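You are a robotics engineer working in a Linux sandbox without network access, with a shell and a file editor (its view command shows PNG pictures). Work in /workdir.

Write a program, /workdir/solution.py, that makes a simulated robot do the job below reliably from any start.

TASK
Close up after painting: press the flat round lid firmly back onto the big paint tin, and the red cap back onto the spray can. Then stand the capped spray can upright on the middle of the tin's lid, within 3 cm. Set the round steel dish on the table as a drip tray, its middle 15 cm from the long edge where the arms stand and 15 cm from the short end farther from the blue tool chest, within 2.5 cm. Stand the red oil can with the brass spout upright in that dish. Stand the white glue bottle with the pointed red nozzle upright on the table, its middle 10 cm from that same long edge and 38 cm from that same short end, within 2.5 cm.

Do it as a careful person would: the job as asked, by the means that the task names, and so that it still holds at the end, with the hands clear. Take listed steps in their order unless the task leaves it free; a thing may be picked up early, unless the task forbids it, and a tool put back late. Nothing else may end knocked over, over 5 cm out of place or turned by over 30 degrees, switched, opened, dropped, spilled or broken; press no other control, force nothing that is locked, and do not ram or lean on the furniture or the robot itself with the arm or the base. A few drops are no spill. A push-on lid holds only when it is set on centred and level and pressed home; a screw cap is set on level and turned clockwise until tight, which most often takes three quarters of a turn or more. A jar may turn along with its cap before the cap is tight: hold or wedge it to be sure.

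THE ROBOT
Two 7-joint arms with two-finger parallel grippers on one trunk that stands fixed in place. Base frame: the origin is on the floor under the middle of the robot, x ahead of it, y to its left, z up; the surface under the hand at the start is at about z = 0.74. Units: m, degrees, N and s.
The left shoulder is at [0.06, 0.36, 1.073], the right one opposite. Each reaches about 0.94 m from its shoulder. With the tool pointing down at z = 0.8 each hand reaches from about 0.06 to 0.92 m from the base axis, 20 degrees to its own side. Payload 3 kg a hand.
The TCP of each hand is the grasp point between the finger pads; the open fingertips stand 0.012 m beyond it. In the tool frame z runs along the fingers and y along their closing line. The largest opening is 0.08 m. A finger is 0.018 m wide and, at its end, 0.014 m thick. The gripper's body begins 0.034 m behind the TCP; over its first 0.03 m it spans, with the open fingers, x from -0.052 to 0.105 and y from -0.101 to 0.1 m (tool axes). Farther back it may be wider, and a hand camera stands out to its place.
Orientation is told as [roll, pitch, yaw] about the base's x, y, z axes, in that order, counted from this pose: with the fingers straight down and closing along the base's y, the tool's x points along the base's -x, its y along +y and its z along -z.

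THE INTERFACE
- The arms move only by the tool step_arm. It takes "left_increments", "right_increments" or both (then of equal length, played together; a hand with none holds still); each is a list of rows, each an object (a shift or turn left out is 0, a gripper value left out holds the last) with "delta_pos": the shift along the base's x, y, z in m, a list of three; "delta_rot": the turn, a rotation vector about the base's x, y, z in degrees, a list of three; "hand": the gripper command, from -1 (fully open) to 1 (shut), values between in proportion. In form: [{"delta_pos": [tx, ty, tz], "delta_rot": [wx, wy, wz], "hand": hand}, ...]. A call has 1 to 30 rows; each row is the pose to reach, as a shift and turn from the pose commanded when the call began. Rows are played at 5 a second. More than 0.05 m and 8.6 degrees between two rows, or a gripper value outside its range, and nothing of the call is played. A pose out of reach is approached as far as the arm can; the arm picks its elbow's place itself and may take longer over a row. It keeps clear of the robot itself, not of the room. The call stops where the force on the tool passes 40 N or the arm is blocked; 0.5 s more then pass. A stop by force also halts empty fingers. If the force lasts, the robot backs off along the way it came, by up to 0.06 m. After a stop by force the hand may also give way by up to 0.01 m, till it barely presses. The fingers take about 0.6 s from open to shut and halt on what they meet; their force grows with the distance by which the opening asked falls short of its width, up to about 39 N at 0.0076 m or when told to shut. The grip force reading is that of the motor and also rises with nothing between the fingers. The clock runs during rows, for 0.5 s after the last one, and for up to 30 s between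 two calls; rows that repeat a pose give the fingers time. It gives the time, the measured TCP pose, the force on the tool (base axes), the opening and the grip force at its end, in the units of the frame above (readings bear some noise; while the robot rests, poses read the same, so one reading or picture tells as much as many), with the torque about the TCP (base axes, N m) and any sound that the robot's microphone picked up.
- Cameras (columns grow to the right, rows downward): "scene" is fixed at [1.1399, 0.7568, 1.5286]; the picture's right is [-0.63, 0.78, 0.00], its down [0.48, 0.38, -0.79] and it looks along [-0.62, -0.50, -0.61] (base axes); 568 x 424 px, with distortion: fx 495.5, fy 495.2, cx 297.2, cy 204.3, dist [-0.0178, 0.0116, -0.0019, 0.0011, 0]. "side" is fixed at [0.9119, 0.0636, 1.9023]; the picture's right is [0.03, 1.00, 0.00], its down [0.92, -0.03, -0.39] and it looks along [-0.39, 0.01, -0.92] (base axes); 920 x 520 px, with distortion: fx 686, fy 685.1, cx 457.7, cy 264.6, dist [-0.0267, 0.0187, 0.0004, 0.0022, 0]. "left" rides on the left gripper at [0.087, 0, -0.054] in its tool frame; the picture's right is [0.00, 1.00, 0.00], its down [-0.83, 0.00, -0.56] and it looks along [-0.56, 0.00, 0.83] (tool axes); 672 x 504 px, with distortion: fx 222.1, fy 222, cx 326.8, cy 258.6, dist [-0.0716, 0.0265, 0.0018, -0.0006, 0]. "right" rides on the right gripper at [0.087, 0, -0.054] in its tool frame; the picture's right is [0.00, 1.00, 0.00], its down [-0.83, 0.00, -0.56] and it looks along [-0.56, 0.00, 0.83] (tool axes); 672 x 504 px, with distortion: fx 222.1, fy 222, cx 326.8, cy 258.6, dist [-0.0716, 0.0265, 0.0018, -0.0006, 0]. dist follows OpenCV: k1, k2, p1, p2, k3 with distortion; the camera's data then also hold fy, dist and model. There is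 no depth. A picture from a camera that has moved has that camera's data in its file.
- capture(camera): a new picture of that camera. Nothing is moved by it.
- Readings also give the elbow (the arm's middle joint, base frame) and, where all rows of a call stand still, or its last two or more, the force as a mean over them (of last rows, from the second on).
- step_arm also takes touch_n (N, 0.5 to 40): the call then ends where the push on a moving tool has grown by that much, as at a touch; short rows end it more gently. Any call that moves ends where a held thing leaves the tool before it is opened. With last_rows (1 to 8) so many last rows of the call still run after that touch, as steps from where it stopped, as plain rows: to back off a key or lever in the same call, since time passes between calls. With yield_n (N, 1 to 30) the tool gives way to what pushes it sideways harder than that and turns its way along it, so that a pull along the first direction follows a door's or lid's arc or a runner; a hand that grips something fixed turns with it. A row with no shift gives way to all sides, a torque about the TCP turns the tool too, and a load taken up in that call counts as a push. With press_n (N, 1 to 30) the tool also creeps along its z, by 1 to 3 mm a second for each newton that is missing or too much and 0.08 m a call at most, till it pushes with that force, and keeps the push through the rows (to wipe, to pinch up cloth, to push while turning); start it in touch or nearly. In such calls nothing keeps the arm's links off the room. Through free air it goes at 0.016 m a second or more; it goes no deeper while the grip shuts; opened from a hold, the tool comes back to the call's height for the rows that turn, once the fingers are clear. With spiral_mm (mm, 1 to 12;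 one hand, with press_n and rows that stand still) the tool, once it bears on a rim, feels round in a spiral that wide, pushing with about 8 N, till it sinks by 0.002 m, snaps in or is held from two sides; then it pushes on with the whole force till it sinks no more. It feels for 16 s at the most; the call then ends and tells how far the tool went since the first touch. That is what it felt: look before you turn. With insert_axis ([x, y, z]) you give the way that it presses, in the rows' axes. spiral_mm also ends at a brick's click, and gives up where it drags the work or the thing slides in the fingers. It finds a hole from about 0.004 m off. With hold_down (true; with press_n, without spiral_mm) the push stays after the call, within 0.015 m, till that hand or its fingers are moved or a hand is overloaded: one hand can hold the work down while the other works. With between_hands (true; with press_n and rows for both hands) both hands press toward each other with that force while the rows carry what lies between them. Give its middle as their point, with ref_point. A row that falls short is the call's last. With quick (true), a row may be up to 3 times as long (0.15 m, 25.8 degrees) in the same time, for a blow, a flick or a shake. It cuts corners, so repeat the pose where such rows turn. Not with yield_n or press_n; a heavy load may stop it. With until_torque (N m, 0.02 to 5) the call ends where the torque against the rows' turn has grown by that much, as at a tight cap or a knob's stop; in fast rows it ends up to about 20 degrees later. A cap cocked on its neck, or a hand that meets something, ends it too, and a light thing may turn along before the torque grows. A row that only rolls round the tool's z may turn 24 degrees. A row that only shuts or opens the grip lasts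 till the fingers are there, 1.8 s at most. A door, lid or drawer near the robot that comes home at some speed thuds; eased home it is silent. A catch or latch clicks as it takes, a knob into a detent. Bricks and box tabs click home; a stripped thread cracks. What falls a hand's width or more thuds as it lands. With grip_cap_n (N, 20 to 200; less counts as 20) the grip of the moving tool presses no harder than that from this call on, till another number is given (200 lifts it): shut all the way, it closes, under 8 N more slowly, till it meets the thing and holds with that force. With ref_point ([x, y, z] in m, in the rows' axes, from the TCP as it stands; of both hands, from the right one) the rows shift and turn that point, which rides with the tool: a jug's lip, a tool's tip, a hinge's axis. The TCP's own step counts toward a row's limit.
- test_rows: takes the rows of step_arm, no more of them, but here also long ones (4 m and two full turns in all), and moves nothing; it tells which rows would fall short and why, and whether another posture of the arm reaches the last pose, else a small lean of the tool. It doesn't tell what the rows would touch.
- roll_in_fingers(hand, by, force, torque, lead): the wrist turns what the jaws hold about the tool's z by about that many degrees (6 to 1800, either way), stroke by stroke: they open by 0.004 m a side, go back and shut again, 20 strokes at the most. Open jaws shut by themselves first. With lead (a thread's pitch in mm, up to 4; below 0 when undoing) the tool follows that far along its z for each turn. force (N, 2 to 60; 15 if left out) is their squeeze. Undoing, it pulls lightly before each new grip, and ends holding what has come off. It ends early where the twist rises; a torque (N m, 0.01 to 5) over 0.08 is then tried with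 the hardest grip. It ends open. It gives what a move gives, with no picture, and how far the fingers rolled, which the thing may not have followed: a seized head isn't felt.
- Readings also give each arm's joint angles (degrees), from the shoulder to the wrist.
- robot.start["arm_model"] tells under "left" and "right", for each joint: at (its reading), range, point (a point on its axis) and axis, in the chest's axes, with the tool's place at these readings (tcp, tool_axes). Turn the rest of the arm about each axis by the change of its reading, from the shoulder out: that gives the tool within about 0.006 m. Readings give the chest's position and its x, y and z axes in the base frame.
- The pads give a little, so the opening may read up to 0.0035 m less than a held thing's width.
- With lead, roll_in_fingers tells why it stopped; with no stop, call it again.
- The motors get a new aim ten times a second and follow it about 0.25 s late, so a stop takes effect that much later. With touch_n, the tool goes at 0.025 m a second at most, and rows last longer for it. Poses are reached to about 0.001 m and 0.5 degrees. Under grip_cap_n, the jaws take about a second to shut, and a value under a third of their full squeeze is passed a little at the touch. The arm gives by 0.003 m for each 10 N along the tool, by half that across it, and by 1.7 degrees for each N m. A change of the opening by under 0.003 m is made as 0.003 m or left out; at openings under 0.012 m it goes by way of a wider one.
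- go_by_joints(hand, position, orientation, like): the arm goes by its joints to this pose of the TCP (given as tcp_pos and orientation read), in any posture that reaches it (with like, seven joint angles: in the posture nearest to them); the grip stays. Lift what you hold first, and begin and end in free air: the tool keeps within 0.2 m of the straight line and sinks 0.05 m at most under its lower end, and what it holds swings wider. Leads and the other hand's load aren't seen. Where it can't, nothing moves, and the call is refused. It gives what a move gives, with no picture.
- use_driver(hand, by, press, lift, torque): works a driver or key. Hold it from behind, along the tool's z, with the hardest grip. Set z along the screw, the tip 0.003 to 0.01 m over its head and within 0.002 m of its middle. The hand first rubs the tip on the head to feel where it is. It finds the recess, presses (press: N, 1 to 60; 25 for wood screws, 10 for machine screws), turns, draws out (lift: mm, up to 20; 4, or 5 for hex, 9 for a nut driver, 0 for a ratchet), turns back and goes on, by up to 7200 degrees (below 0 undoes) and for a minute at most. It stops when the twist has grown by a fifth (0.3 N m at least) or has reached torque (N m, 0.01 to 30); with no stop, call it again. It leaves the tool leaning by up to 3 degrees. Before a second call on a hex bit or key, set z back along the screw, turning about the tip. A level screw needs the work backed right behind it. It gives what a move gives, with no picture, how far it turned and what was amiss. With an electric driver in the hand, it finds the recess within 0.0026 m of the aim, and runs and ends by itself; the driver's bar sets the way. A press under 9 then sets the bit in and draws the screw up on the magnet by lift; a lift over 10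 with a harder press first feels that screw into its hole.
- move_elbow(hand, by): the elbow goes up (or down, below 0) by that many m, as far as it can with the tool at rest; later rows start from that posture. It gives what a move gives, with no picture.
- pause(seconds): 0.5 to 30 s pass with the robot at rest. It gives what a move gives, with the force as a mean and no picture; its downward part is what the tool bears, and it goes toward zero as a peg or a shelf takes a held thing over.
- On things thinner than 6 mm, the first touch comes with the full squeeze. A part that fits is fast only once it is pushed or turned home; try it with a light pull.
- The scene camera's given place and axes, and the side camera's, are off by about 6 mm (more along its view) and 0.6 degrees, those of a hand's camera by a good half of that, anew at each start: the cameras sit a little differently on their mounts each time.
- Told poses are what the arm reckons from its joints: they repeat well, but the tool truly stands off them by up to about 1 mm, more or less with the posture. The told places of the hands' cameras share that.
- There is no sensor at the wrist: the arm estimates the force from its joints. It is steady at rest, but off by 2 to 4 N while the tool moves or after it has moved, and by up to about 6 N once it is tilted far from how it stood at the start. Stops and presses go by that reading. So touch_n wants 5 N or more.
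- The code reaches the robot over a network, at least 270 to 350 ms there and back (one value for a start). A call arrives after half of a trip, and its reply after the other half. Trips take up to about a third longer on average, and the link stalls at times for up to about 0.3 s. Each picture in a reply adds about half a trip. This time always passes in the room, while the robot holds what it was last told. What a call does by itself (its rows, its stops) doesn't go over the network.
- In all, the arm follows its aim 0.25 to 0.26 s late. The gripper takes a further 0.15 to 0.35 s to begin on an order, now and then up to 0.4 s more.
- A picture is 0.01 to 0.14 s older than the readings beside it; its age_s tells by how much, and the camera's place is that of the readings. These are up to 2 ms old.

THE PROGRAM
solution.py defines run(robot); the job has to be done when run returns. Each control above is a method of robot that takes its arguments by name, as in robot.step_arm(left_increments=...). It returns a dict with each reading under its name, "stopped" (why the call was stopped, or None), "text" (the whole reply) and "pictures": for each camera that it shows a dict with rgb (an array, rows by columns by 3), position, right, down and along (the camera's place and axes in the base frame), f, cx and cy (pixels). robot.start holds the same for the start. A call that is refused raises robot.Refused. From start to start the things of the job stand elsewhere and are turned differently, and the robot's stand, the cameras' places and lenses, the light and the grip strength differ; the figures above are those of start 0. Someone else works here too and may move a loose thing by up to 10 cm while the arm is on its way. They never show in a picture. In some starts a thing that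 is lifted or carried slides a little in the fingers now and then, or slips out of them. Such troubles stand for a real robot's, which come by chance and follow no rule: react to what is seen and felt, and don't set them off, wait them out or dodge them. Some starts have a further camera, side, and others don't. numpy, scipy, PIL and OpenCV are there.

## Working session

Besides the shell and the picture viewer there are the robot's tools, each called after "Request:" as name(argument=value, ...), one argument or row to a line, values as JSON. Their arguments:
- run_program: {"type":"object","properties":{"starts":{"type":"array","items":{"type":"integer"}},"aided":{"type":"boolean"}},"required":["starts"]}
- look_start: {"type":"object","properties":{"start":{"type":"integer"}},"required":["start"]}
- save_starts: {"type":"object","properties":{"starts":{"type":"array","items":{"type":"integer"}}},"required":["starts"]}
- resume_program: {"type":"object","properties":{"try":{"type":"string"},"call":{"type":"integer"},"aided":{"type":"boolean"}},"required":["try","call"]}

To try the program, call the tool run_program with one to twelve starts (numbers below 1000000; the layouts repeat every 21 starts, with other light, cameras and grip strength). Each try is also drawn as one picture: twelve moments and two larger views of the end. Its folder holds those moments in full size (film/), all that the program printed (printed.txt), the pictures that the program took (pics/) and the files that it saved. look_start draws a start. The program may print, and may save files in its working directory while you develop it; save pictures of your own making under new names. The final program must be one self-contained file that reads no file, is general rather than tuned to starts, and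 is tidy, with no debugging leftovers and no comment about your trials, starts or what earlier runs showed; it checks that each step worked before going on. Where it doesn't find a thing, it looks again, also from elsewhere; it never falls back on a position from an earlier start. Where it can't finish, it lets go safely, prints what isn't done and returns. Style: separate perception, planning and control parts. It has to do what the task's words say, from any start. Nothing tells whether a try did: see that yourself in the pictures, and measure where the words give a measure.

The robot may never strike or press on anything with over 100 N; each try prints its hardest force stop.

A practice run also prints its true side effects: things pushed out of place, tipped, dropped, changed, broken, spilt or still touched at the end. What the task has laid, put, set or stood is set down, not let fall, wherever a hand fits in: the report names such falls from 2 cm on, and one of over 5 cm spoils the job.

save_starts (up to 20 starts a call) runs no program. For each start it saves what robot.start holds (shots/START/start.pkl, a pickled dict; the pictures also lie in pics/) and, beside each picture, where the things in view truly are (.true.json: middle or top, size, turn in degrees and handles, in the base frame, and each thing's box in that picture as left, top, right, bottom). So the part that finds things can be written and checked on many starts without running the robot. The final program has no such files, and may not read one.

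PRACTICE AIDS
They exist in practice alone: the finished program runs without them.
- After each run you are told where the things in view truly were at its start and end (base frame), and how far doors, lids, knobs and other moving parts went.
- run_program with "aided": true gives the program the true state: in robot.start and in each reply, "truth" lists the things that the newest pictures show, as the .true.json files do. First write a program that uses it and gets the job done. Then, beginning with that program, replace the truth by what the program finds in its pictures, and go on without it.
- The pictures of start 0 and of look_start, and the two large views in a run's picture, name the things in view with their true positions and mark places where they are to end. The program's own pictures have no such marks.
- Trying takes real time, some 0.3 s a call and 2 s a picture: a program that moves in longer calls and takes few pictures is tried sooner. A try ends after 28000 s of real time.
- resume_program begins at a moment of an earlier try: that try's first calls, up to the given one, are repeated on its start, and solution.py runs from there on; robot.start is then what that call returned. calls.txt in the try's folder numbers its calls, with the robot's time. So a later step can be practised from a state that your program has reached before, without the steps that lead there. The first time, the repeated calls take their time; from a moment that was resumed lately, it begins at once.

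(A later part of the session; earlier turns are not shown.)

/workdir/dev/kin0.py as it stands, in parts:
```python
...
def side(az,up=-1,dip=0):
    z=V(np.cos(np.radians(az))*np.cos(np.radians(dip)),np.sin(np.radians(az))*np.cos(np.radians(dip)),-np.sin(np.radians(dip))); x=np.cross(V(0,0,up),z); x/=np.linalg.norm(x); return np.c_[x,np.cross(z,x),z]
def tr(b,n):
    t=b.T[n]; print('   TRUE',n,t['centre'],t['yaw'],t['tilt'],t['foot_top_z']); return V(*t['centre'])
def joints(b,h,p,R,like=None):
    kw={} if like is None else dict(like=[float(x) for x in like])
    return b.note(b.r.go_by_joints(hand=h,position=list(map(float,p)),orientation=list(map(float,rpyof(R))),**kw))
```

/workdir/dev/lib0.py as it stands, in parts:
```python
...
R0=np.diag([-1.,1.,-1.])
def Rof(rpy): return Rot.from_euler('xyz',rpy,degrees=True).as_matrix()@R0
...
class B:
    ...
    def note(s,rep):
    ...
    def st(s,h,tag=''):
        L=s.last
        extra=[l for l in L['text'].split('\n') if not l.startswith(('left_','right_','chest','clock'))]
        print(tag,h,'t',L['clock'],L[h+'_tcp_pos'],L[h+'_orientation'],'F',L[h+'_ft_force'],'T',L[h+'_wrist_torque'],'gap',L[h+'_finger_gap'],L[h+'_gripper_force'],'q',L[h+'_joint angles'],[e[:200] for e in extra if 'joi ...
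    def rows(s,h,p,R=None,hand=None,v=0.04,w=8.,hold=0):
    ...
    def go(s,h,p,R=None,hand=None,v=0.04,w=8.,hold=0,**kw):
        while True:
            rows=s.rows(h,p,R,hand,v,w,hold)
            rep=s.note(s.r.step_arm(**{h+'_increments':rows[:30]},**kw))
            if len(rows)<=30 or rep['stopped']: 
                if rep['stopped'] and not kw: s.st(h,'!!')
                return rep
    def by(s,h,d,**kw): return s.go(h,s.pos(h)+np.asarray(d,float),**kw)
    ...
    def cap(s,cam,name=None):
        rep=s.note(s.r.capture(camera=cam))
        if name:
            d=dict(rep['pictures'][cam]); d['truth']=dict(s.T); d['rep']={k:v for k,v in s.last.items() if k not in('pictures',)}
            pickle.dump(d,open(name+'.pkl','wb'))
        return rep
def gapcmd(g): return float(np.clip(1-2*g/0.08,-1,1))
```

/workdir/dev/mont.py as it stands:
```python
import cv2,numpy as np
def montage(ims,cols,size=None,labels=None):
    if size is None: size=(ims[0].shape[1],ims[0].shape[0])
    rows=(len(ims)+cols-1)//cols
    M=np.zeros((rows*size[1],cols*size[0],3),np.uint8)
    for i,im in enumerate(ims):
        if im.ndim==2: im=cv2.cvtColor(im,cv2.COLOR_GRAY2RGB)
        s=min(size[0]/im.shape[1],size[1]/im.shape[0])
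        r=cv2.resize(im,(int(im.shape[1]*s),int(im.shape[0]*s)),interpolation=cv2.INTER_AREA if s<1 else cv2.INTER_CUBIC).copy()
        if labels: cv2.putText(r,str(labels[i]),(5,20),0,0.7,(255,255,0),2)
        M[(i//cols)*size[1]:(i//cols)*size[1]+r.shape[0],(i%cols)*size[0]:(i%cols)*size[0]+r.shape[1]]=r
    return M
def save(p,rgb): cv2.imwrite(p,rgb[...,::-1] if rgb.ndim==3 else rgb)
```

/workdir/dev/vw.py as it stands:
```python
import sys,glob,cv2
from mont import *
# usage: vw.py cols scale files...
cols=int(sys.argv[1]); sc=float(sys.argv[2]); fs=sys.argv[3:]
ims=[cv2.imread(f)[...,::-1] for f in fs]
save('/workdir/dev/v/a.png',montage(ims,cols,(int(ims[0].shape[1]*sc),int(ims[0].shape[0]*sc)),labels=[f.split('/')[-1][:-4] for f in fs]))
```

View /workdir/dev/v/a.png

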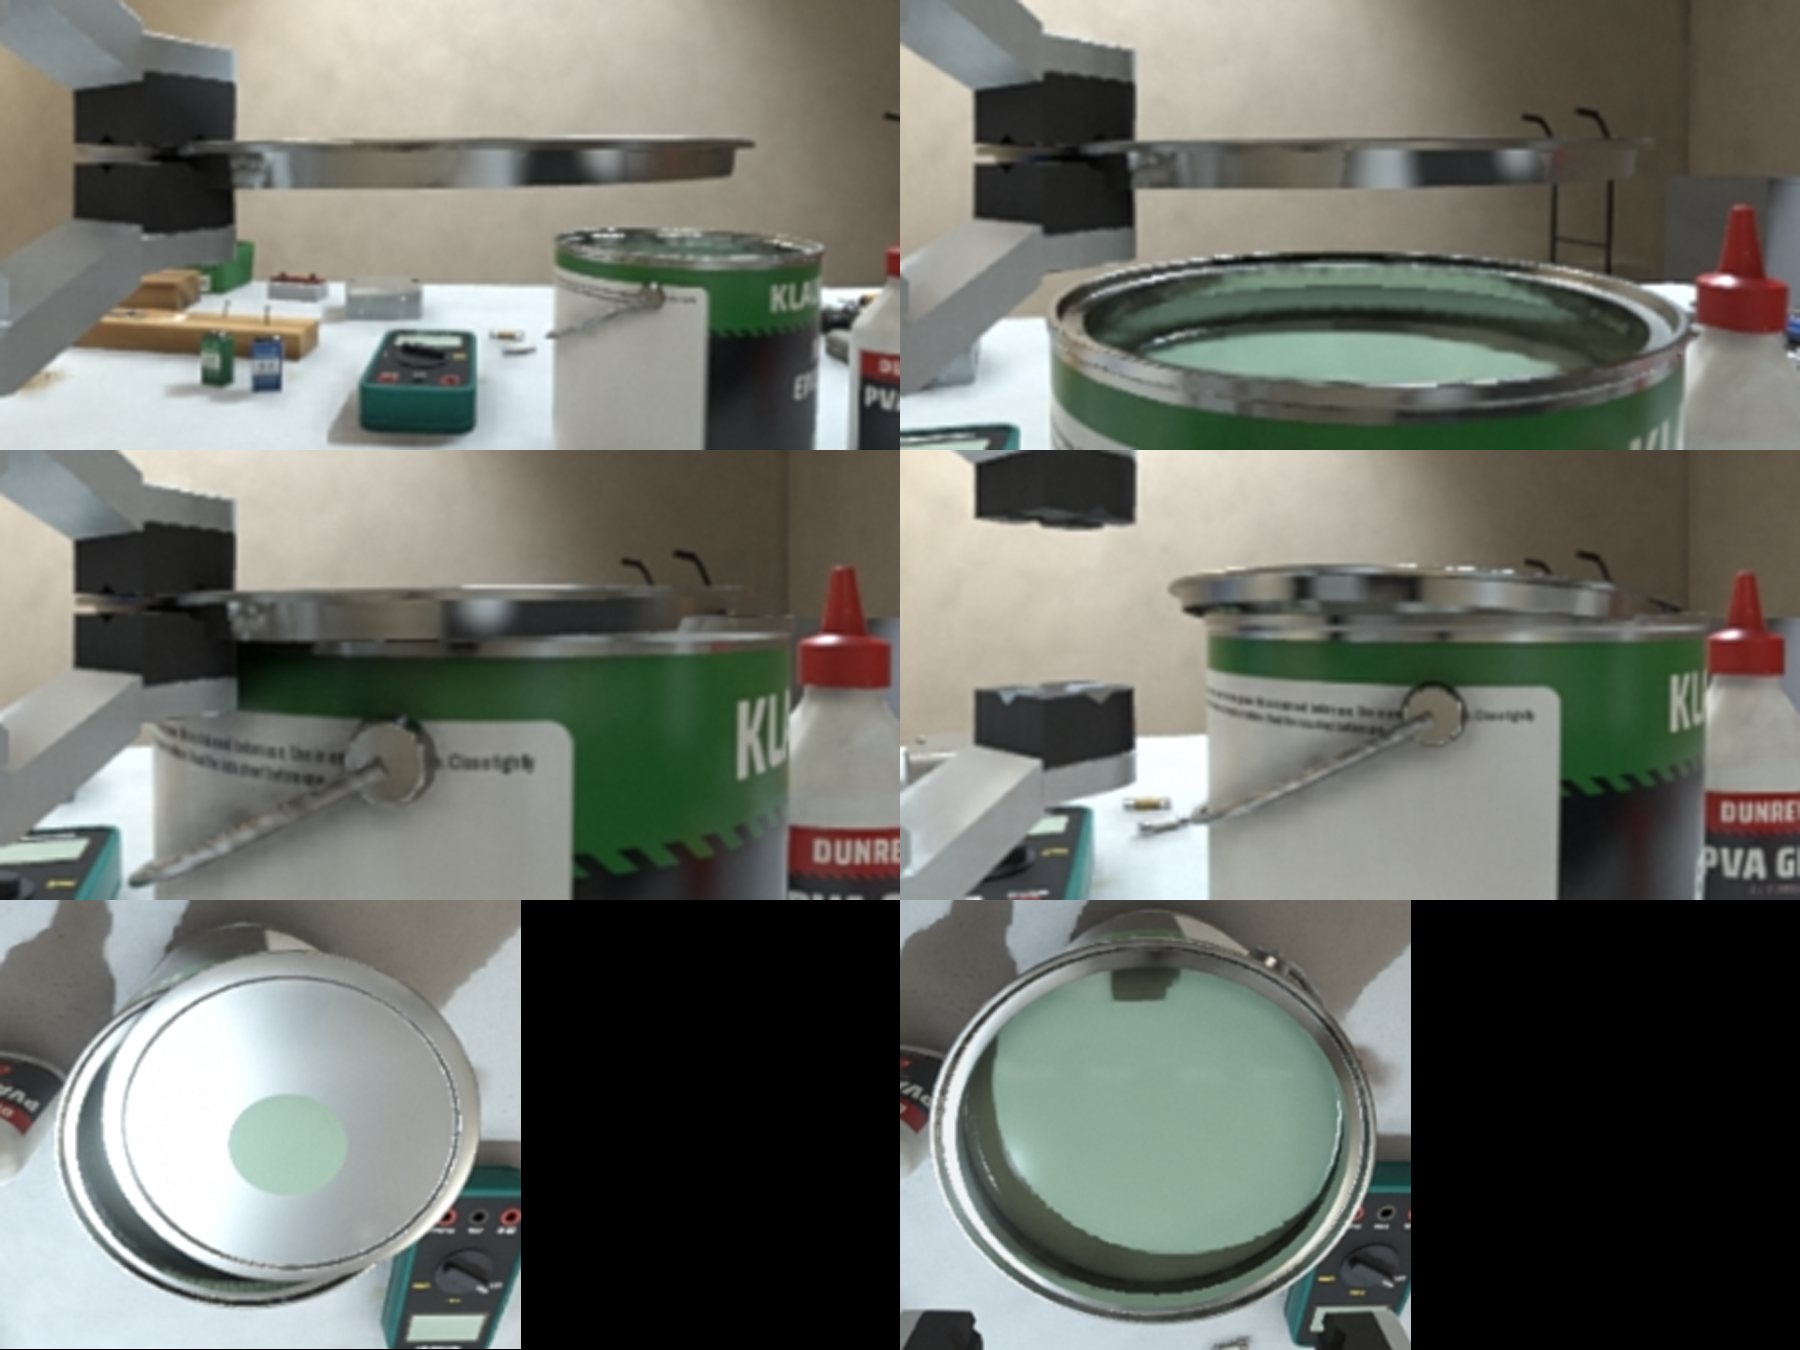

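```bash
cd /workdir/dev && tail -9 ../runs/004_start0/calls.txt; cat > e3.py <<'EOF'
def run(robot):
    b=B(robot); h='left'; b.cap('scene')
    L=tr(b,'lid'); T=tr(b,'paint tin')
    R=side(-50); u=R[:,2]
    g=T-u*(0.074+0.012+0.03); g[2]=0.897+0.016
    b.go(h,g,R,hand=gapcmd(0.015),v=0.005,hold=3); b.st(h,'start')
    for k in range(10):
        g=T-u*(0.074+0.012+0.018-0.002*k); g[2]=0.897+0.016
        b.go(h,g,R,v=0.002); b.st(h,k); tr(b,'lid')
    b.cap(h)
    b.by(h,-u*0.05,v=0.01); b.cap(h); tr(b,'lid')
    b.by(h,[0,0,0.12])
    joints(b,h,[T[0]-0.02,T[1],1.02],R0,[0,10,0,110,0,60,0]); b.st(h,'joints'); b.cap(h); L=tr(b,'lid'); T=tr(b,'paint tin')
    b.go(h,[T[0],T[1],0.925],R0,hand=1)
    b.by(h,[0,0,-0.03],v=0.002,touch_n=5); b.st(h,'touch'); tr(b,'lid')
    for f in (8,15,22,30):
        b.go(h,None,hold=6,press_n=f); b.st(h,f); tr(b,'lid')
    b.by(h,[0,0,0.08]); b.cap(h); tr(b,'lid')
EOF
cat lib0.py kin0.py e3.py > ../solution.py
```

```text
23 37.5 s step_arm
24 37.9 s capture
25 39.9 s step_arm
26 41.7 s step_arm
27 42.1 s capture
28 42.6 s capture
29 44.2 s step_arm
30 47.5 s go_by_joints
31 47.8 s capture
```

Request:
resume_program(
  try="004_start0",
  call=26,
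  aided=true,
)

```text
start 0: the program ran to its end; ended at 83 s after 26 calls; force stops 0; side effects: none; picture: runs/005_start0/film.png
truly, at the start (base frame, m): paint tin middle [0.678, 0.395, 0.818], turned -28.0 degrees; spray can middle [0.437, -0.067, 0.829], turned 138.0 degrees; lid middle [0.49, 0.34, 0.742], turned -90.0 degrees; steel parts dish middle [0.587, -0.3, 0.761], turned -78.0 degrees; table front strip top [0.51, 0.17, 0.74], turned -90.0 degrees; oil can middle [0.584, -0.021, 0.833], turned -123.0 degrees; parts dish top [0.587, -0.3, 0.754], turned -78.0 degrees; glue bottle middle [0.699, 0.244, 0.827], turned -103.0 degrees; red test probe middle [0.741, -0.138, 0.773], turned 155.0 degrees; wall switch middle [0.737, -0.121, 0.756], turned -98.0 degrees; lid middle [0.5, 0.18, 0.766], turned -90.0 degrees; red test lead middle [0.77, -0.137, 0.765]; red lead plug middle [0.756, -0.172, 0.744], turned 146.0 degrees; black test lead middle [0.764, -0.133, 0.747]; spare lead with a bare end middle [0.806, -0.119, 0.767]
truly, at the end (base frame, m): paint tin middle [0.678, 0.395, 0.818], turned -28.0 degrees; spray can middle [0.437, -0.067, 0.829], turned 138.0 degrees; lid middle [0.674, 0.399, 0.897], turned -110.0 degrees; steel parts dish middle [0.587, -0.3, 0.761], turned -78.0 degrees; table front strip top [0.51, 0.17, 0.74], turned -90.0 degrees; oil can middle [0.584, -0.021, 0.833], turned -123.0 degrees; parts dish top [0.587, -0.3, 0.754], turned -78.0 degrees; glue bottle middle [0.699, 0.244, 0.827], turned -103.0 degrees; multimeter dial middle [0.836, 0.56, 0.779], turned to -60.0 degrees (shut -60.0, open 60.0); multimeter middle [0.85, 0.56, 0.757], turned -90.0 degrees; lid middle [0.5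, 0.18, 0.766], turned -90.0 degrees; 10 A cartridge fuse middle [0.98, 0.47, 0.745], turned -68.0 degrees; 3 mm hex key middle [0.817, 0.091, 0.757], turned -74.0 degrees; 6 mm hex key middle [0.828, 0.1, 0.752], turned -74.0 degrees; red test probe middle [0.741, -0.138, 0.773], turned 155.0 degrees; 2.5 mm hex key middle [0.817, 0.085, 0.757], turned -74.0 degrees
truly, parts that move: multimeter dial turns from -60 (shut) to 60 (open) degrees: -60 at the start, -60 to -60 on the way, -60 at the end; wall switch toggle turns from -26 (shut) to 26 (open) degrees: -26 at the start, -26 to -26 on the way, -26 at the end
[-1.1, -3.6, -4.2] T [-0.13, -0.18, 0.35] gap 0.0146 0.0 q [-12.4, 31.3, -19.6, 125.8, 104.0, 94.7, -64.4] []
   TRUE lid [0.672, 0.402, 0.897] -109.0 4 [0.889, 0.905]
7 left t 55.3 [0.6195, 0.4647, 0.9126] [-90.1, 0.2, 40.1] F [-1.9, -3.0, -3.1] T [-0.04, -0.08, 0.44] gap 0.0146 0.1 q [-12.4, 31.4, -19.5, 125.7, 104.1, 94.6, -63.9] []
   TRUE lid [0.673, 0.401, 0.897] -109.0 3 [0.889, 0.905]
8 left t 56.5 [0.6206, 0.4635, 0.9125] [-90.0, -0.2, 40.0] F [-3.3, -2.3, -1.4] T [0.06, 0.04, 0.42] gap 0.0146 0.0 q [-12.2, 31.4, -19.5, 125.7, 104.2, 94.3, -64.3] []
   TRUE lid [0.674, 0.4, 0.897] -109.0 3 [0.889, 0.905]
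9 left t 57.8 [0.6215, 0.4625, 0.9128] [-89.8, -0.2, 40.1] F [-7.0, 1.6, -1.6] T [0.1, 0.02, 0.24] gap 0.0146 0.0 q [-12.1, 31.3, -19.4, 125.6, 104.3, 94.0, -64.1] []
   TRUE lid [0.674, 0.399, 0.897] -109.0 4 [0.889, 0.905]
   TRUE lid [0.674, 0.399, 0.897] -110.0 4 [0.888, 0.906]
joints left t 67.2 [0.6579, 0.3951, 1.0202] [0.1, 0.0, 0.1] F [-0.5, -1.0, -2.1] T [0.11, -0.09, -0.09] gap 0.0146 0.1 q [-1.7, 11.4, -1.7, 111.5, 0.3, 57.1, -3.5] []
   TRUE lid [0.674, 0.399, 0.897] -110.0 4 [0.888, 0.906]
   TRUE paint tin [0.678, 0.395, 0.818] -28.0 0 [0.74, 0.897]
touch left t 72.0 [0.6778, 0.3955, 0.9113] [0.1, 0.0, 0.1] F [-1.1, -1.1, 0.7] T [0.32, -0.22, -0.07] gap 0.0 30.1 q [-1.8, 23.3, -1.6, 111.6, 0.7, 45.2, -3.7] ["stopped in row 10 (left hand): the force on the tool changed by as much as was asked; the commanded pose now lies on the row's line, as far along as the tool got"]
   TRUE lid [0.674, 0.4, 0.897] -110.0 3 [0.889, 0.904]
8 left t 74.2 [0.6781, 0.3957, 0.9105] [0.2, 0.0, 0.1] F [-4.4, -1.4, 9.1] T [0.35, -0.12, -0.07] gap 0.0 30.8 q [-1.8, 23.4, -1.6, 111.6, 0.7, 45.0, -3.6] []
   TRUE lid [0.674, 0.4, 0.897] -110.0 4 [0.889, 0.905]
15 left t 76.5 [0.6783, 0.3954, 0.9102] [0.2, -0.1, 0.0] F [-5.9, -1.8, 14.6] T [0.36, -0.05, -0.07] gap 0.0 30.2 q [-1.7, 23.5, -1.6, 111.5, 0.6, 45.0, -3.6] []
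   TRUE lid [0.674, 0.4, 0.896] -110.0 4 [0.888, 0.905]
22 left t 78.7 [0.6786, 0.3949, 0.91] [0.2, -0.1, 0.0] F [-8.9, -1.6, 22.0] T [0.36, -0.01, -0.08] gap 0.0 30.3 q [-1.7, 23.6, -1.6, 111.4, 0.6, 45.0, -3.6] []
   TRUE lid [0.674, 0.399, 0.896] -110.0 3 [0.89, 0.903]
30 left t 81.0 [0.6788, 0.3947, 0.9099] [0.2, -0.1, 0.0] F [-10.7, -2.9, 29.5] T [0.35, 0.07, -0.09] gap 0.0 30.1 q [-1.7, 23.7, -1.6, 111.4, 0.6, 44.9, -3.6] []
   TRUE lid [0.675, 0.399, 0.896] -110.0 3 [0.89, 0.903]
   TRUE lid [0.674, 0.399, 0.897] -110.0 5 [0.887, 0.907]
```

```bash
cat > /workdir/dev/last.sh <<'EOF'
#!/bin/bash
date; cd /workdir/runs; R=$(ls -d * | tail -1); cut -c1-${W:-260} $R/printed.txt; cd ../dev; python3 vw.py ${1:-4} ${2:-0.7} $(ls ../runs/$R/pics/*.png | grep -v /000_ | tail -${3:-16})
EOF
chmod +x /workdir/dev/last.sh; /workdir/dev/last.sh 2 1 4
```

```text
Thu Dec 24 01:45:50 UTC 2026
   TRUE lid [0.666, 0.411, 0.898] -111.0 5 [0.887, 0.909]
   TRUE paint tin [0.678, 0.395, 0.818] -28.0 0 [0.74, 0.897]
start left t 44.9 [0.6032, 0.4837, 0.9135] [-90.1, 0.2, 40.1] F [0.4, -4.1, -3.8] T [-0.13, -0.13, 0.21] gap 0.0146 0.0 q [-13.8, 31.2, -21.3, 126.4, 101.7, 96.6, -64.2] []
0 left t 47.2 [0.6116, 0.4755, 0.9128] [-89.6, 0.2, 39.5] F [-1.6, -2.7, -1.9] T [0.03, 0.03, 0.28] gap 0.0146 0.1 q [-13.0, 31.4, -20.7, 125.7, 102.2, 95.5, -63.8] []
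   TRUE lid [0.666, 0.411, 0.898] -111.0 5 [0.887, 0.909]
1 left t 48.4 [0.6122, 0.4727, 0.9127] [-90.1, -0.3, 40.0] F [-2.4, -3.7, -0.9] T [0.08, 0.09, 0.36] gap 0.0146 0.1 q [-12.9, 31.4, -20.3, 126.0, 103.0, 95.5, -64.6] []
   TRUE lid [0.666, 0.41, 0.898] -111.0 5 [0.887, 0.909]
2 left t 49.5 [0.6134, 0.4712, 0.9127] [-90.1, 0.2, 40.0] F [-0.9, -4.3, -1.8] T [0.04, 0.09, 0.29] gap 0.0146 0.2 q [-12.8, 31.3, -20.2, 126.0, 103.2, 95.4, -64.0] []
   TRUE lid [0.668, 0.408, 0.898] -110.0 5 [0.888, 0.908]
3 left t 50.5 [0.6154, 0.4705, 0.9139] [-90.1, 0.2, 40.0] F [-0.4, -2.9, -1.5] T [0.08, 0.12, 0.24] gap 0.0146 0.1 q [-12.7, 31.3, -20.1, 125.8, 103.4, 95.2, -63.8] []
   TRUE lid [0.669, 0.407, 0.898] -110.0 6 [0.886, 0.909]
4 left t 51.8 [0.6164, 0.4683, 0.9128] [-90.1, -0.3, 40.0] F [0.1, -4.1, -2.6] T [0.04, 0.05, 0.31] gap 0.0146 0.0 q [-12.6, 31.4, -19.9, 125.8, 103.6, 95.1, -64.4] []
   TRUE lid [0.67, 0.405, 0.897] -110.0 4 [0.888, 0.907]
5 left t 52.8 [0.6174, 0.4671, 0.913] [-89.6, 0.2, 40.0] F [-2.4, -4.4, -1.8] T [0.09, 0.08, 0.54] gap 0.0146 0.0 q [-12.3, 31.1, -19.9, 125.9, 103.6, 94.4, -63.8] []
   TRUE lid [0.671, 0.404, 0.897] -110.0 4 [0.888, 0.906]
6 left t 54.1 [0.6187, 0.4654, 0.9133] [-90.1, -0.3, 40.0] F [-1.1, -3.6, -4.2] T [-0.13, -0.18, 0.35] gap 0.0146 0.0 q [-12.4, 31.3, -19.6, 125.8, 104.0, 94.7, -64.4] []
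   TRUE lid [0.672, 0.402, 0.897] -109.0 4 [0.889, 0.905]
7 left t 55.3 [0.6195, 0.4647, 0.9126] [-90.1, 0.2, 40.1] F [-1.9, -3.0, -3.1] T [-0.04, -0.08, 0.44] gap 0.0146 0.1 q [-12.4, 31.4, -19.5, 125.7, 104.1, 94.6, -63.9] []
   TRUE lid [0.673, 0.401, 0.897] -109.0 3 [0.889, 0.905]
8 left t 56.5 [0.6206, 0.4635, 0.9125] [-90.0, -0.2, 40.0] F [-3.3, -2.3, -1.4] T [0.06, 0.04, 0.42] gap 0.0146 0.0 q [-12.2, 31.4, -19.5, 125.7, 104.2, 94.3, -64.3] []
   TRUE lid [0.674, 0.4, 0.897] -109.0 3 [0.889, 0.905]
9 left t 57.8 [0.6215, 0.4625, 0.9128] [-89.8, -0.2, 40.1] F [-7.0, 1.6, -1.6] T [0.1, 0.02, 0.24] gap 0.0146 0.0 q [-12.1, 31.3, -19.4, 125.6, 104.3, 94.0, -64.1] []
   TRUE lid [0.674, 0.399, 0.897] -109.0 4 [0.889, 0.905]
   TRUE lid [0.674, 0.399, 0.897] -110.0 4 [0.888, 0.906]
joints left t 67.2 [0.6579, 0.3951, 1.0202] [0.1, 0.0, 0.1] F [-0.5, -1.0, -2.1] T [0.11, -0.09, -0.09] gap 0.0146 0.1 q [-1.7, 11.4, -1.7, 111.5, 0.3, 57.1, -3.5] []
   TRUE lid [0.674, 0.399, 0.897] -110.0 4 [0.888, 0.906]
   TRUE paint tin [0.678, 0.395, 0.818] -28.0 0 [0.74, 0.897]
touch left t 72.0 [0.6778, 0.3955, 0.9113] [0.1, 0.0, 0.1] F [-1.1, -1.1, 0.7] T [0.32, -0.22, -0.07] gap 0.0 30.1 q [-1.8, 23.3, -1.6, 111.6, 0.7, 45.2, -3.7] ["stopped in row 10 (left hand): the force on the tool changed by as much as was asked; the commande
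   TRUE lid [0.674, 0.4, 0.897] -110.0 3 [0.889, 0.904]
8 left t 74.2 [0.6781, 0.3957, 0.9105] [0.2, 0.0, 0.1] F [-4.4, -1.4, 9.1] T [0.35, -0.12, -0.07] gap 0.0 30.8 q [-1.8, 23.4, -1.6, 111.6, 0.7, 45.0, -3.6] []
   TRUE lid [0.674, 0.4, 0.897] -110.0 4 [0.889, 0.905]
15 left t 76.5 [0.6783, 0.3954, 0.9102] [0.2, -0.1, 0.0] F [-5.9, -1.8, 14.6] T [0.36, -0.05, -0.07] gap 0.0 30.2 q [-1.7, 23.5, -1.6, 111.5, 0.6, 45.0, -3.6] []
   TRUE lid [0.674, 0.4, 0.896] -110.0 4 [0.888, 0.905]
22 left t 78.7 [0.6786, 0.3949, 0.91] [0.2, -0.1, 0.0] F [-8.9, -1.6, 22.0] T [0.36, -0.01, -0.08] gap 0.0 30.3 q [-1.7, 23.6, -1.6, 111.4, 0.6, 45.0, -3.6] []
   TRUE lid [0.674, 0.399, 0.896] -110.0 3 [0.89, 0.903]
30 left t 81.0 [0.6788, 0.3947, 0.9099] [0.2, -0.1, 0.0] F [-10.7, -2.9, 29.5] T [0.35, 0.07, -0.09] gap 0.0 30.1 q [-1.7, 23.7, -1.6, 111.4, 0.6, 44.9, -3.6] []
   TRUE lid [0.675, 0.399, 0.896] -110.0 3 [0.89, 0.903]
   TRUE lid [0.674, 0.399, 0.897] -110.0 5 [0.887, 0.907]
```

View /workdir/dev/v/a.png

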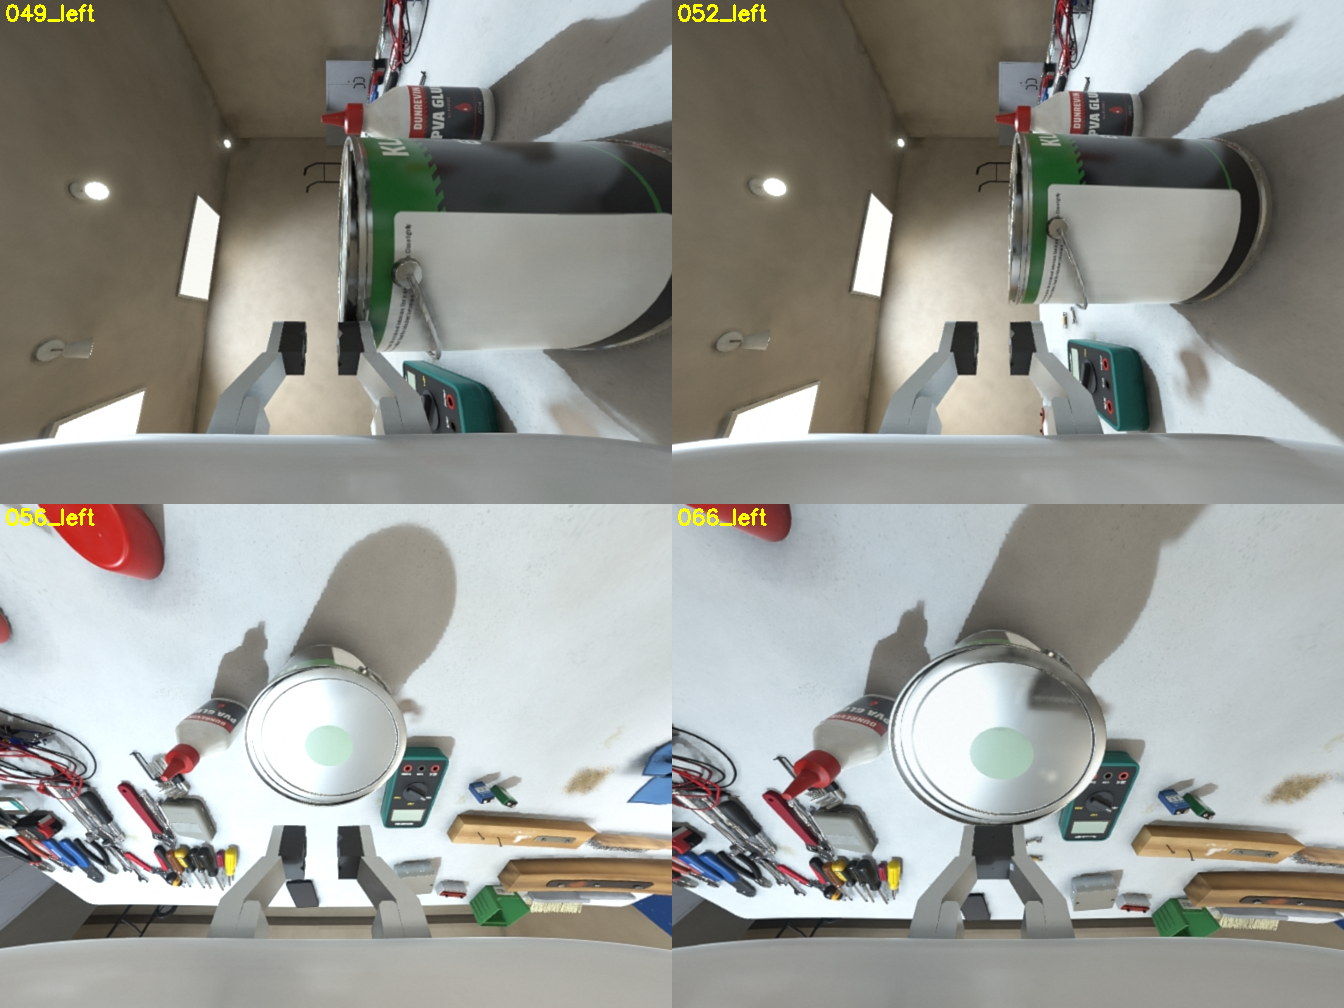

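```bash
cd /workdir/dev && cat > e3.py <<'EOF'
def run(robot):
    b=B(robot); h='left'; b.cap(h)
    for k in range(5):
        b.note(robot.pause(seconds=0.5)); L=tr(b,'lid')
    T=tr(b,'paint tin')
    u=side(-50)[:,2]; R=Rof([0,0,-50])
    b.go(h,[T[0],T[1],0.93],R,hand=1)
    for r in (0.0,-0.02,-0.04):
        p=L+u*r
        b.go(h,[p[0],p[1],0.922],R)
        b.by(h,[0,0,-0.02],v=0.001,touch_n=5); b.st(h,r); tr(b,'lid')
        b.go(h,None,hold=4,press_n=8); b.st(h,'p8'); tr(b,'lid')
        if r>-0.03: b.by(h,[0,0,0.012]); tr(b,'lid')
    for k in range(11):
        b.by(h,u*0.002,v=0.001,press_n=8); b.st(h,k); tr(b,'lid')
    b.by(h,[0,0,0.012]); tr(b,'lid')
    b.go(h,[T[0],T[1],0.925],R)
    b.by(h,[0,0,-0.03],v=0.002,touch_n=5); b.st(h,'touch'); tr(b,'lid')
    for f in (15,30):
        b.go(h,None,hold=6,press_n=f); b.st(h,f); tr(b,'lid')
    b.by(h,[0,0,0.08]); b.cap(h); tr(b,'lid')
EOF
sed -i "s/'T',L\[h+'_wrist_torque'\],//; s/'q',L\[h+'_joint angles'\],//" lib0.py
cat lib0.py kin0.py e3.py > ../solution.py
```

```text
(no output)
```

Request:
resume_program(
  try="004_start0",
  call=30,
  aided=true,
)

```text
start 0: the program ran to its end; ended at 106 s after 36 calls; force stops 0; side effects: none; picture: runs/006_start0/film.png
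truly, at the start (base frame, m): paint tin middle [0.678, 0.395, 0.818], turned -28.0 degrees; spray can middle [0.437, -0.067, 0.829], turned 138.0 degrees; lid middle [0.49, 0.34, 0.742], turned -90.0 degrees; steel parts dish middle [0.587, -0.3, 0.761], turned -78.0 degrees; table front strip top [0.51, 0.17, 0.74], turned -90.0 degrees; oil can middle [0.584, -0.021, 0.833], turned -123.0 degrees; parts dish top [0.587, -0.3, 0.754], turned -78.0 degrees; glue bottle middle [0.699, 0.244, 0.827], turned -103.0 degrees; red test probe middle [0.741, -0.138, 0.773], turned 155.0 degrees; wall switch middle [0.737, -0.121, 0.756], turned -98.0 degrees; lid middle [0.5, 0.18, 0.766], turned -90.0 degrees; red test lead middle [0.77, -0.137, 0.765]; red lead plug middle [0.756, -0.172, 0.744], turned 146.0 degrees; black test lead middle [0.764, -0.133, 0.747]; spare lead with a bare end middle [0.806, -0.119, 0.767]
truly, at the end (base frame, m): paint tin middle [0.678, 0.395, 0.818], turned -28.0 degrees; spray can middle [0.437, -0.067, 0.829], turned 138.0 degrees; lid middle [0.679, 0.399, 0.897], turned -111.0 degrees; steel parts dish middle [0.587, -0.3, 0.761], turned -78.0 degrees; table front strip top [0.51, 0.17, 0.74], turned -90.0 degrees; oil can middle [0.584, -0.021, 0.833], turned -123.0 degrees; parts dish top [0.587, -0.3, 0.754], turned -78.0 degrees; glue bottle middle [0.699, 0.244, 0.827], turned -103.0 degrees; multimeter dial middle [0.836, 0.56, 0.779], turned to -60.0 degrees (shut -60.0, open 60.0); multimeter middle [0.85, 0.56, 0.757], turned -90.0 degrees; lid middle [0.5, 0.18, 0.766], turned -90.0 degrees; 10 A cartridge fuse middle [0.98, 0.47, 0.745], turned -68.0 degrees; 3 mm hex key middle [0.817, 0.091, 0.757], turned -74.0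 degrees; 6 mm hex key middle [0.828, 0.1, 0.752], turned -74.0 degrees; 2.5 mm hex key middle [0.817, 0.085, 0.757], turned -74.0 degrees; red test probe middle [0.741, -0.138, 0.773], turned 155.0 degrees
truly, parts that move: multimeter dial turns from -60 (shut) to 60 (open) degrees: -60 at the start, -60 to -60 on the way, -60 at the end; wall switch toggle turns from -26 (shut) to 26 (open) degrees: -26 at the start, -26 to -26 on the way, -26 at the end
 0.9128] [0.3, -0.1, -49.6] F [-3.8, -2.3, 7.4] gap 0.0 30.4 []
   TRUE lid [0.667, 0.41, 0.899] -111.0 0 [0.897, 0.901]
0 left t 80.1 [0.641, 0.4413, 0.913] [0.3, -0.1, -49.5] F [-4.6, 0.8, 8.3] gap 0.0 30.3 []
   TRUE lid [0.668, 0.41, 0.899] -111.0 0 [0.897, 0.901]
1 left t 81.5 [0.6427, 0.4394, 0.9126] [0.3, -0.1, -49.5] F [-4.1, 1.2, 5.4] gap 0.0 30.1 []
   TRUE lid [0.67, 0.409, 0.899] -111.0 0 [0.897, 0.9]
2 left t 83.0 [0.6436, 0.4388, 0.9127] [0.4, -0.1, -49.5] F [-5.7, 1.8, 9.1] gap 0.0 29.4 []
   TRUE lid [0.671, 0.408, 0.899] -111.0 0 [0.897, 0.9]
3 left t 84.4 [0.6451, 0.4374, 0.9127] [0.4, -0.1, -49.6] F [-3.8, 0.8, 7.5] gap 0.0 30.5 []
   TRUE lid [0.672, 0.406, 0.899] -111.0 0 [0.897, 0.9]
4 left t 85.9 [0.6468, 0.4358, 0.9125] [0.4, -0.1, -49.6] F [-4.9, 0.4, 8.5] gap 0.0 29.8 []
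   TRUE lid [0.674, 0.405, 0.899] -111.0 0 [0.897, 0.901]
5 left t 87.3 [0.6484, 0.4342, 0.9128] [0.4, 0.0, -49.6] F [-4.4, 1.8, 6.6] gap 0.0 30.7 []
   TRUE lid [0.676, 0.403, 0.898] -111.0 0 [0.896, 0.901]
6 left t 88.8 [0.6499, 0.4328, 0.9122] [0.5, 0.0, -49.5] F [-3.2, 1.7, 7.7] gap 0.0 30.2 []
   TRUE lid [0.677, 0.402, 0.897] -111.0 2 [0.893, 0.902]
7 left t 90.2 [0.6514, 0.431, 0.9119] [0.5, 0.1, -49.5] F [-4.6, 1.7, 8.7] gap 0.0 30.2 []
   TRUE lid [0.678, 0.4, 0.897] -111.0 2 [0.893, 0.901]
8 left t 91.6 [0.6524, 0.4296, 0.9115] [0.5, 0.1, -49.5] F [-4.1, 2.4, 9.7] gap 0.0 29.9 []
   TRUE lid [0.68, 0.399, 0.897] -110.0 2 [0.893, 0.901]
9 left t 93.2 [0.6524, 0.4293, 0.9115] [0.5, 0.1, -49.5] F [-6.0, 3.5, 9.5] gap 0.0 30.4 []
   TRUE lid [0.68, 0.399, 0.897] -111.0 2 [0.893, 0.901]
10 left t 94.6 [0.6539, 0.4282, 0.9114] [0.4, 0.2, -49.4] F [-5.9, 4.0, 9.0] gap 0.0 29.8 []
   TRUE lid [0.68, 0.399, 0.897] -111.0 2 [0.893, 0.901]
   TRUE lid [0.679, 0.399, 0.897] -111.0 2 [0.893, 0.901]
touch left t 99.8 [0.6782, 0.3952, 0.9111] [0.2, 0.0, -50.1] F [0.1, -1.3, -0.8] gap 0.0 30.3 ["stopped in row 10 (left hand): the force on the tool changed by as much as was asked; the commanded pose now lies on the row's line, as far along as the tool got"]
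   TRUE lid [0.679, 0.399, 0.897] -111.0 2 [0.893, 0.901]
15 left t 102.0 [0.6784, 0.395, 0.9104] [0.6, 0.0, -50.0] F [-3.5, -0.8, 14.5] gap 0.0 29.9 []
   TRUE lid [0.68, 0.399, 0.897] -111.0 2 [0.892, 0.901]
30 left t 104.2 [0.6786, 0.395, 0.9101] [0.8, -0.1, -50.0] F [-8.1, -2.2, 29.6] gap 0.0 30.7 []
   TRUE lid [0.68, 0.399, 0.896] -111.0 2 [0.892, 0.901]
   TRUE lid [0.679, 0.399, 0.897] -111.0 2 [0.893, 0.901]
```

```bash
W=200 /workdir/dev/last.sh 2 1 4
```

```text
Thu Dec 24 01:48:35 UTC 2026
   TRUE lid [0.666, 0.411, 0.898] -111.0 5 [0.887, 0.909]
   TRUE lid [0.666, 0.411, 0.898] -111.0 5 [0.887, 0.909]
   TRUE lid [0.666, 0.411, 0.898] -111.0 5 [0.887, 0.909]
   TRUE lid [0.666, 0.411, 0.898] -111.0 5 [0.887, 0.909]
   TRUE lid [0.666, 0.411, 0.898] -111.0 5 [0.887, 0.909]
   TRUE paint tin [0.678, 0.395, 0.818] -28.0 0 [0.74, 0.897]
0.0 left t 62.1 [0.6656, 0.4103, 0.9128] [0.1, 0.0, -50.0] F [-0.1, -0.1, 0.2] gap 0.0 30.2 ["stopped in row 16 (left hand): the force on the tool changed by as much as was asked; the commanded pose n
   TRUE lid [0.666, 0.411, 0.899] -111.0 1 [0.896, 0.902]
p8 left t 63.9 [0.6662, 0.4101, 0.9126] [0.3, 0.0, -50.0] F [-1.4, -0.3, 8.3] gap 0.0 30.4 []
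   TRUE lid [0.666, 0.41, 0.898] -111.0 3 [0.892, 0.904]
   TRUE lid [0.666, 0.41, 0.898] -111.0 5 [0.887, 0.909]
-0.02 left t 69.5 [0.6529, 0.4263, 0.913] [-0.3, -0.1, -50.0] F [-1.4, -1.3, -0.3] gap 0.0 30.0 ["stopped in row 13 (left hand): the force on the tool changed by as much as was asked; the commanded po
   TRUE lid [0.666, 0.41, 0.899] -111.0 0 [0.897, 0.901]
p8 left t 71.3 [0.6533, 0.4263, 0.9128] [-0.1, -0.1, -50.0] F [-4.4, -1.0, 8.0] gap 0.0 30.3 []
   TRUE lid [0.667, 0.41, 0.899] -111.0 0 [0.897, 0.901]
   TRUE lid [0.667, 0.41, 0.898] -111.0 5 [0.887, 0.909]
-0.04 left t 76.8 [0.6395, 0.4416, 0.9129] [0.1, 0.0, -49.6] F [-1.3, -2.1, 0.1] gap 0.0 30.0 ["stopped in row 13 (left hand): the force on the tool changed by as much as was asked; the commanded pose
   TRUE lid [0.667, 0.41, 0.899] -111.0 0 [0.897, 0.9]
p8 left t 78.7 [0.6398, 0.4416, 0.9128] [0.3, -0.1, -49.6] F [-3.8, -2.3, 7.4] gap 0.0 30.4 []
   TRUE lid [0.667, 0.41, 0.899] -111.0 0 [0.897, 0.901]
0 left t 80.1 [0.641, 0.4413, 0.913] [0.3, -0.1, -49.5] F [-4.6, 0.8, 8.3] gap 0.0 30.3 []
   TRUE lid [0.668, 0.41, 0.899] -111.0 0 [0.897, 0.901]
1 left t 81.5 [0.6427, 0.4394, 0.9126] [0.3, -0.1, -49.5] F [-4.1, 1.2, 5.4] gap 0.0 30.1 []
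   TRUE lid [0.67, 0.409, 0.899] -111.0 0 [0.897, 0.9]
2 left t 83.0 [0.6436, 0.4388, 0.9127] [0.4, -0.1, -49.5] F [-5.7, 1.8, 9.1] gap 0.0 29.4 []
   TRUE lid [0.671, 0.408, 0.899] -111.0 0 [0.897, 0.9]
3 left t 84.4 [0.6451, 0.4374, 0.9127] [0.4, -0.1, -49.6] F [-3.8, 0.8, 7.5] gap 0.0 30.5 []
   TRUE lid [0.672, 0.406, 0.899] -111.0 0 [0.897, 0.9]
4 left t 85.9 [0.6468, 0.4358, 0.9125] [0.4, -0.1, -49.6] F [-4.9, 0.4, 8.5] gap 0.0 29.8 []
   TRUE lid [0.674, 0.405, 0.899] -111.0 0 [0.897, 0.901]
5 left t 87.3 [0.6484, 0.4342, 0.9128] [0.4, 0.0, -49.6] F [-4.4, 1.8, 6.6] gap 0.0 30.7 []
   TRUE lid [0.676, 0.403, 0.898] -111.0 0 [0.896, 0.901]
6 left t 88.8 [0.6499, 0.4328, 0.9122] [0.5, 0.0, -49.5] F [-3.2, 1.7, 7.7] gap 0.0 30.2 []
   TRUE lid [0.677, 0.402, 0.897] -111.0 2 [0.893, 0.902]
7 left t 90.2 [0.6514, 0.431, 0.9119] [0.5, 0.1, -49.5] F [-4.6, 1.7, 8.7] gap 0.0 30.2 []
   TRUE lid [0.678, 0.4, 0.897] -111.0 2 [0.893, 0.901]
8 left t 91.6 [0.6524, 0.4296, 0.9115] [0.5, 0.1, -49.5] F [-4.1, 2.4, 9.7] gap 0.0 29.9 []
   TRUE lid [0.68, 0.399, 0.897] -110.0 2 [0.893, 0.901]
9 left t 93.2 [0.6524, 0.4293, 0.9115] [0.5, 0.1, -49.5] F [-6.0, 3.5, 9.5] gap 0.0 30.4 []
   TRUE lid [0.68, 0.399, 0.897] -111.0 2 [0.893, 0.901]
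10 left t 94.6 [0.6539, 0.4282, 0.9114] [0.4, 0.2, -49.4] F [-5.9, 4.0, 9.0] gap 0.0 29.8 []
   TRUE lid [0.68, 0.399, 0.897] -111.0 2 [0.893, 0.901]
   TRUE lid [0.679, 0.399, 0.897] -111.0 2 [0.893, 0.901]
touch left t 99.8 [0.6782, 0.3952, 0.9111] [0.2, 0.0, -50.1] F [0.1, -1.3, -0.8] gap 0.0 30.3 ["stopped in row 10 (left hand): the force on the tool changed by as much as was asked; the commanded pose
   TRUE lid [0.679, 0.399, 0.897] -111.0 2 [0.893, 0.901]
15 left t 102.0 [0.6784, 0.395, 0.9104] [0.6, 0.0, -50.0] F [-3.5, -0.8, 14.5] gap 0.0 29.9 []
   TRUE lid [0.68, 0.399, 0.897] -111.0 2 [0.892, 0.901]
30 left t 104.2 [0.6786, 0.395, 0.9101] [0.8, -0.1, -50.0] F [-8.1, -2.2, 29.6] gap 0.0 30.7 []
   TRUE lid [0.68, 0.399, 0.896] -111.0 2 [0.892, 0.901]
   TRUE lid [0.679, 0.399, 0.897] -111.0 2 [0.893, 0.901]
```

```bash
cd /workdir/dev && tail -3 ../runs/006_start0/calls.txt; cat > e3.py <<'EOF'
def run(robot):
    b=B(robot); h='left'; b.cap(h)
    L=tr(b,'lid'); T=tr(b,'paint tin')
    u=side(-50)[:,2]; R=Rof([0,0,-50])
    p=L-u*0.04
    b.go(h,[p[0],p[1],0.922],R,hand=1)
    b.by(h,[0,0,-0.02],v=0.001,touch_n=5); b.st(h); L=tr(b,'lid')
    for k in range(14):
        d=T-L; d[2]=0; n=np.linalg.norm(d)
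        if n<0.0005: break
        b.by(h,d*min(1,0.002/n),v=0.001,press_n=8); b.st(h,k); L=tr(b,'lid')
    b.by(h,[0,0,0.012]); tr(b,'lid')
    b.go(h,[T[0],T[1],0.925],R)
    b.by(h,[0,0,-0.03],v=0.002,touch_n=5); b.st(h,'touch'); tr(b,'lid')
    for f in (10,15,20,25,30):
        b.go(h,None,hold=6,press_n=f); b.st(h,f); tr(b,'lid')
    b.by(h,[0,0,0.08]); b.cap(h); tr(b,'lid')
EOF
cat lib0.py kin0.py e3.py > ../solution.py
```

```text
64 104.2 s step_arm
65 105.5 s step_arm
66 105.8 s capture
```

Request:
resume_program(
  try="004_start0",
  call=30,
  aided=true,
)

```text
start 0: the program ran to its end; ended at 87 s after 25 calls; force stops 0; side effects: none; picture: runs/007_start0/film.png
truly, at the start (base frame, m): paint tin middle [0.678, 0.395, 0.818], turned -28.0 degrees; spray can middle [0.437, -0.067, 0.829], turned 138.0 degrees; lid middle [0.49, 0.34, 0.742], turned -90.0 degrees; steel parts dish middle [0.587, -0.3, 0.761], turned -78.0 degrees; table front strip top [0.51, 0.17, 0.74], turned -90.0 degrees; oil can middle [0.584, -0.021, 0.833], turned -123.0 degrees; parts dish top [0.587, -0.3, 0.754], turned -78.0 degrees; glue bottle middle [0.699, 0.244, 0.827], turned -103.0 degrees; red test probe middle [0.741, -0.138, 0.773], turned 155.0 degrees; wall switch middle [0.737, -0.121, 0.756], turned -98.0 degrees; lid middle [0.5, 0.18, 0.766], turned -90.0 degrees; red test lead middle [0.77, -0.137, 0.765]; red lead plug middle [0.756, -0.172, 0.744], turned 146.0 degrees; black test lead middle [0.764, -0.133, 0.747]; spare lead with a bare end middle [0.806, -0.119, 0.767]
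truly, at the end (base frame, m): paint tin middle [0.678, 0.395, 0.818], turned -28.0 degrees; spray can middle [0.437, -0.067, 0.829], turned 138.0 degrees; lid middle [0.678, 0.395, 0.899], turned -111.0 degrees; steel parts dish middle [0.587, -0.3, 0.761], turned -78.0 degrees; table front strip top [0.51, 0.17, 0.74], turned -90.0 degrees; oil can middle [0.584, -0.021, 0.833], turned -123.0 degrees; parts dish top [0.587, -0.3, 0.754], turned -78.0 degrees; glue bottle middle [0.699, 0.244, 0.827], turned -103.0 degrees; multimeter dial middle [0.836, 0.56, 0.779], turned to -60.0 degrees (shut -60.0, open 60.0); multimeter middle [0.85, 0.56, 0.757], turned -90.0 degrees; lid middle [0.5, 0.18, 0.766], turned -90.0 degrees; 10 A cartridge fuse middle [0.98, 0.47, 0.745], turned -68.0 degrees; 3 mm hex key middle [0.817, 0.091, 0.757], turned -74.0 degrees; 6 mm hex key middle [0.828, 0.1, 0.752], turned -74.0 degrees; red test probe middle [0.741, -0.138, 0.773], turned 155.0 degrees; 2.5 mm hex key middle [0.817, 0.085, 0.757], turned -74.0 degrees
truly, parts that move: multimeter dial turns from -60 (shut) to 60 (open) degrees: -60 at the start, -60 to -60 on the way, -60 at the end; wall switch toggle turns from -26 (shut) to 26 (open) degrees: -26 at the start, -26 to -26 on the way, -26 at the end
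1.8, 7.6] gap 0.0 30.6 []
   TRUE lid [0.671, 0.406, 0.899] -111.0 0 [0.897, 0.9]
4 left t 60.0 [0.6455, 0.4352, 0.9127] [0.3, 0.0, -50.0] F [-1.9, 1.6, 6.9] gap 0.0 30.1 []
   TRUE lid [0.672, 0.404, 0.899] -111.0 0 [0.897, 0.901]
5 left t 61.3 [0.6464, 0.4343, 0.9127] [0.3, 0.0, -50.0] F [-3.0, 1.5, 8.8] gap 0.0 30.3 []
   TRUE lid [0.673, 0.403, 0.899] -111.0 0 [0.896, 0.901]
6 left t 62.5 [0.6482, 0.4321, 0.9127] [0.3, 0.1, -50.0] F [-2.3, 1.8, 10.3] gap 0.0 30.3 []
   TRUE lid [0.674, 0.401, 0.898] -111.0 1 [0.895, 0.901]
7 left t 63.8 [0.6494, 0.43, 0.9122] [0.3, 0.1, -50.0] F [-0.2, 1.1, 5.3] gap 0.0 30.3 []
   TRUE lid [0.676, 0.399, 0.897] -111.0 2 [0.892, 0.902]
8 left t 65.2 [0.65, 0.4291, 0.9121] [0.3, 0.1, -50.0] F [-2.2, 2.7, 7.6] gap 0.0 30.0 []
   TRUE lid [0.676, 0.398, 0.897] -111.0 2 [0.892, 0.902]
9 left t 66.4 [0.6515, 0.4252, 0.9108] [0.1, 0.0, -50.1] F [-3.1, 2.2, 4.4] gap 0.0 30.1 []
   TRUE lid [0.677, 0.396, 0.897] -111.0 0 [0.895, 0.898]
10 left t 67.7 [0.6517, 0.425, 0.9107] [0.2, 0.0, -50.1] F [-4.7, 3.3, 8.2] gap 0.0 30.7 []
   TRUE lid [0.678, 0.396, 0.897] -111.0 0 [0.895, 0.899]
11 left t 68.9 [0.6523, 0.4243, 0.9108] [0.2, 0.0, -50.0] F [-3.9, 4.5, 8.7] gap 0.0 30.3 []
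   TRUE lid [0.678, 0.395, 0.897] -111.0 0 [0.895, 0.899]
   TRUE lid [0.678, 0.395, 0.897] -111.0 0 [0.895, 0.898]
touch left t 74.0 [0.6787, 0.3953, 0.9109] [-0.1, -0.1, -49.8] F [-1.9, -1.2, -0.9] gap 0.0 30.1 ["stopped in row 10 (left hand): the force on the tool changed by as much as was asked; the commanded pose now lies on the row's line, as far along as the tool got"]
   TRUE lid [0.678, 0.395, 0.897] -111.0 0 [0.895, 0.898]
10 left t 76.3 [0.679, 0.3953, 0.9107] [0.2, -0.3, -49.8] F [-2.9, -1.8, 10.3] gap 0.0 29.9 []
   TRUE lid [0.679, 0.395, 0.897] -111.0 0 [0.895, 0.898]
15 left t 78.5 [0.6791, 0.3953, 0.9107] [0.3, -0.3, -49.8] F [-4.9, -1.9, 15.9] gap 0.0 30.7 []
   TRUE lid [0.679, 0.395, 0.897] -111.0 0 [0.895, 0.898]
20 left t 80.7 [0.6795, 0.3953, 0.9105] [0.4, -0.3, -49.8] F [-6.2, -1.8, 19.8] gap 0.0 30.3 []
   TRUE lid [0.679, 0.395, 0.897] -111.0 0 [0.895, 0.898]
25 left t 83.0 [0.6797, 0.3953, 0.9104] [0.4, -0.4, -49.8] F [-8.6, -1.9, 25.6] gap 0.0 30.1 []
   TRUE lid [0.679, 0.395, 0.897] -111.0 0 [0.895, 0.898]
30 left t 85.2 [0.6785, 0.3954, 0.9129] [0.4, -0.3, -49.8] F [-11.6, -2.1, 29.3] gap 0.0 29.8 ['heard: snap']
   TRUE lid [0.678, 0.395, 0.899] -111.0 0 [0.898, 0.901]
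   TRUE lid [0.678, 0.395, 0.899] -111.0 0 [0.898, 0.901]
```

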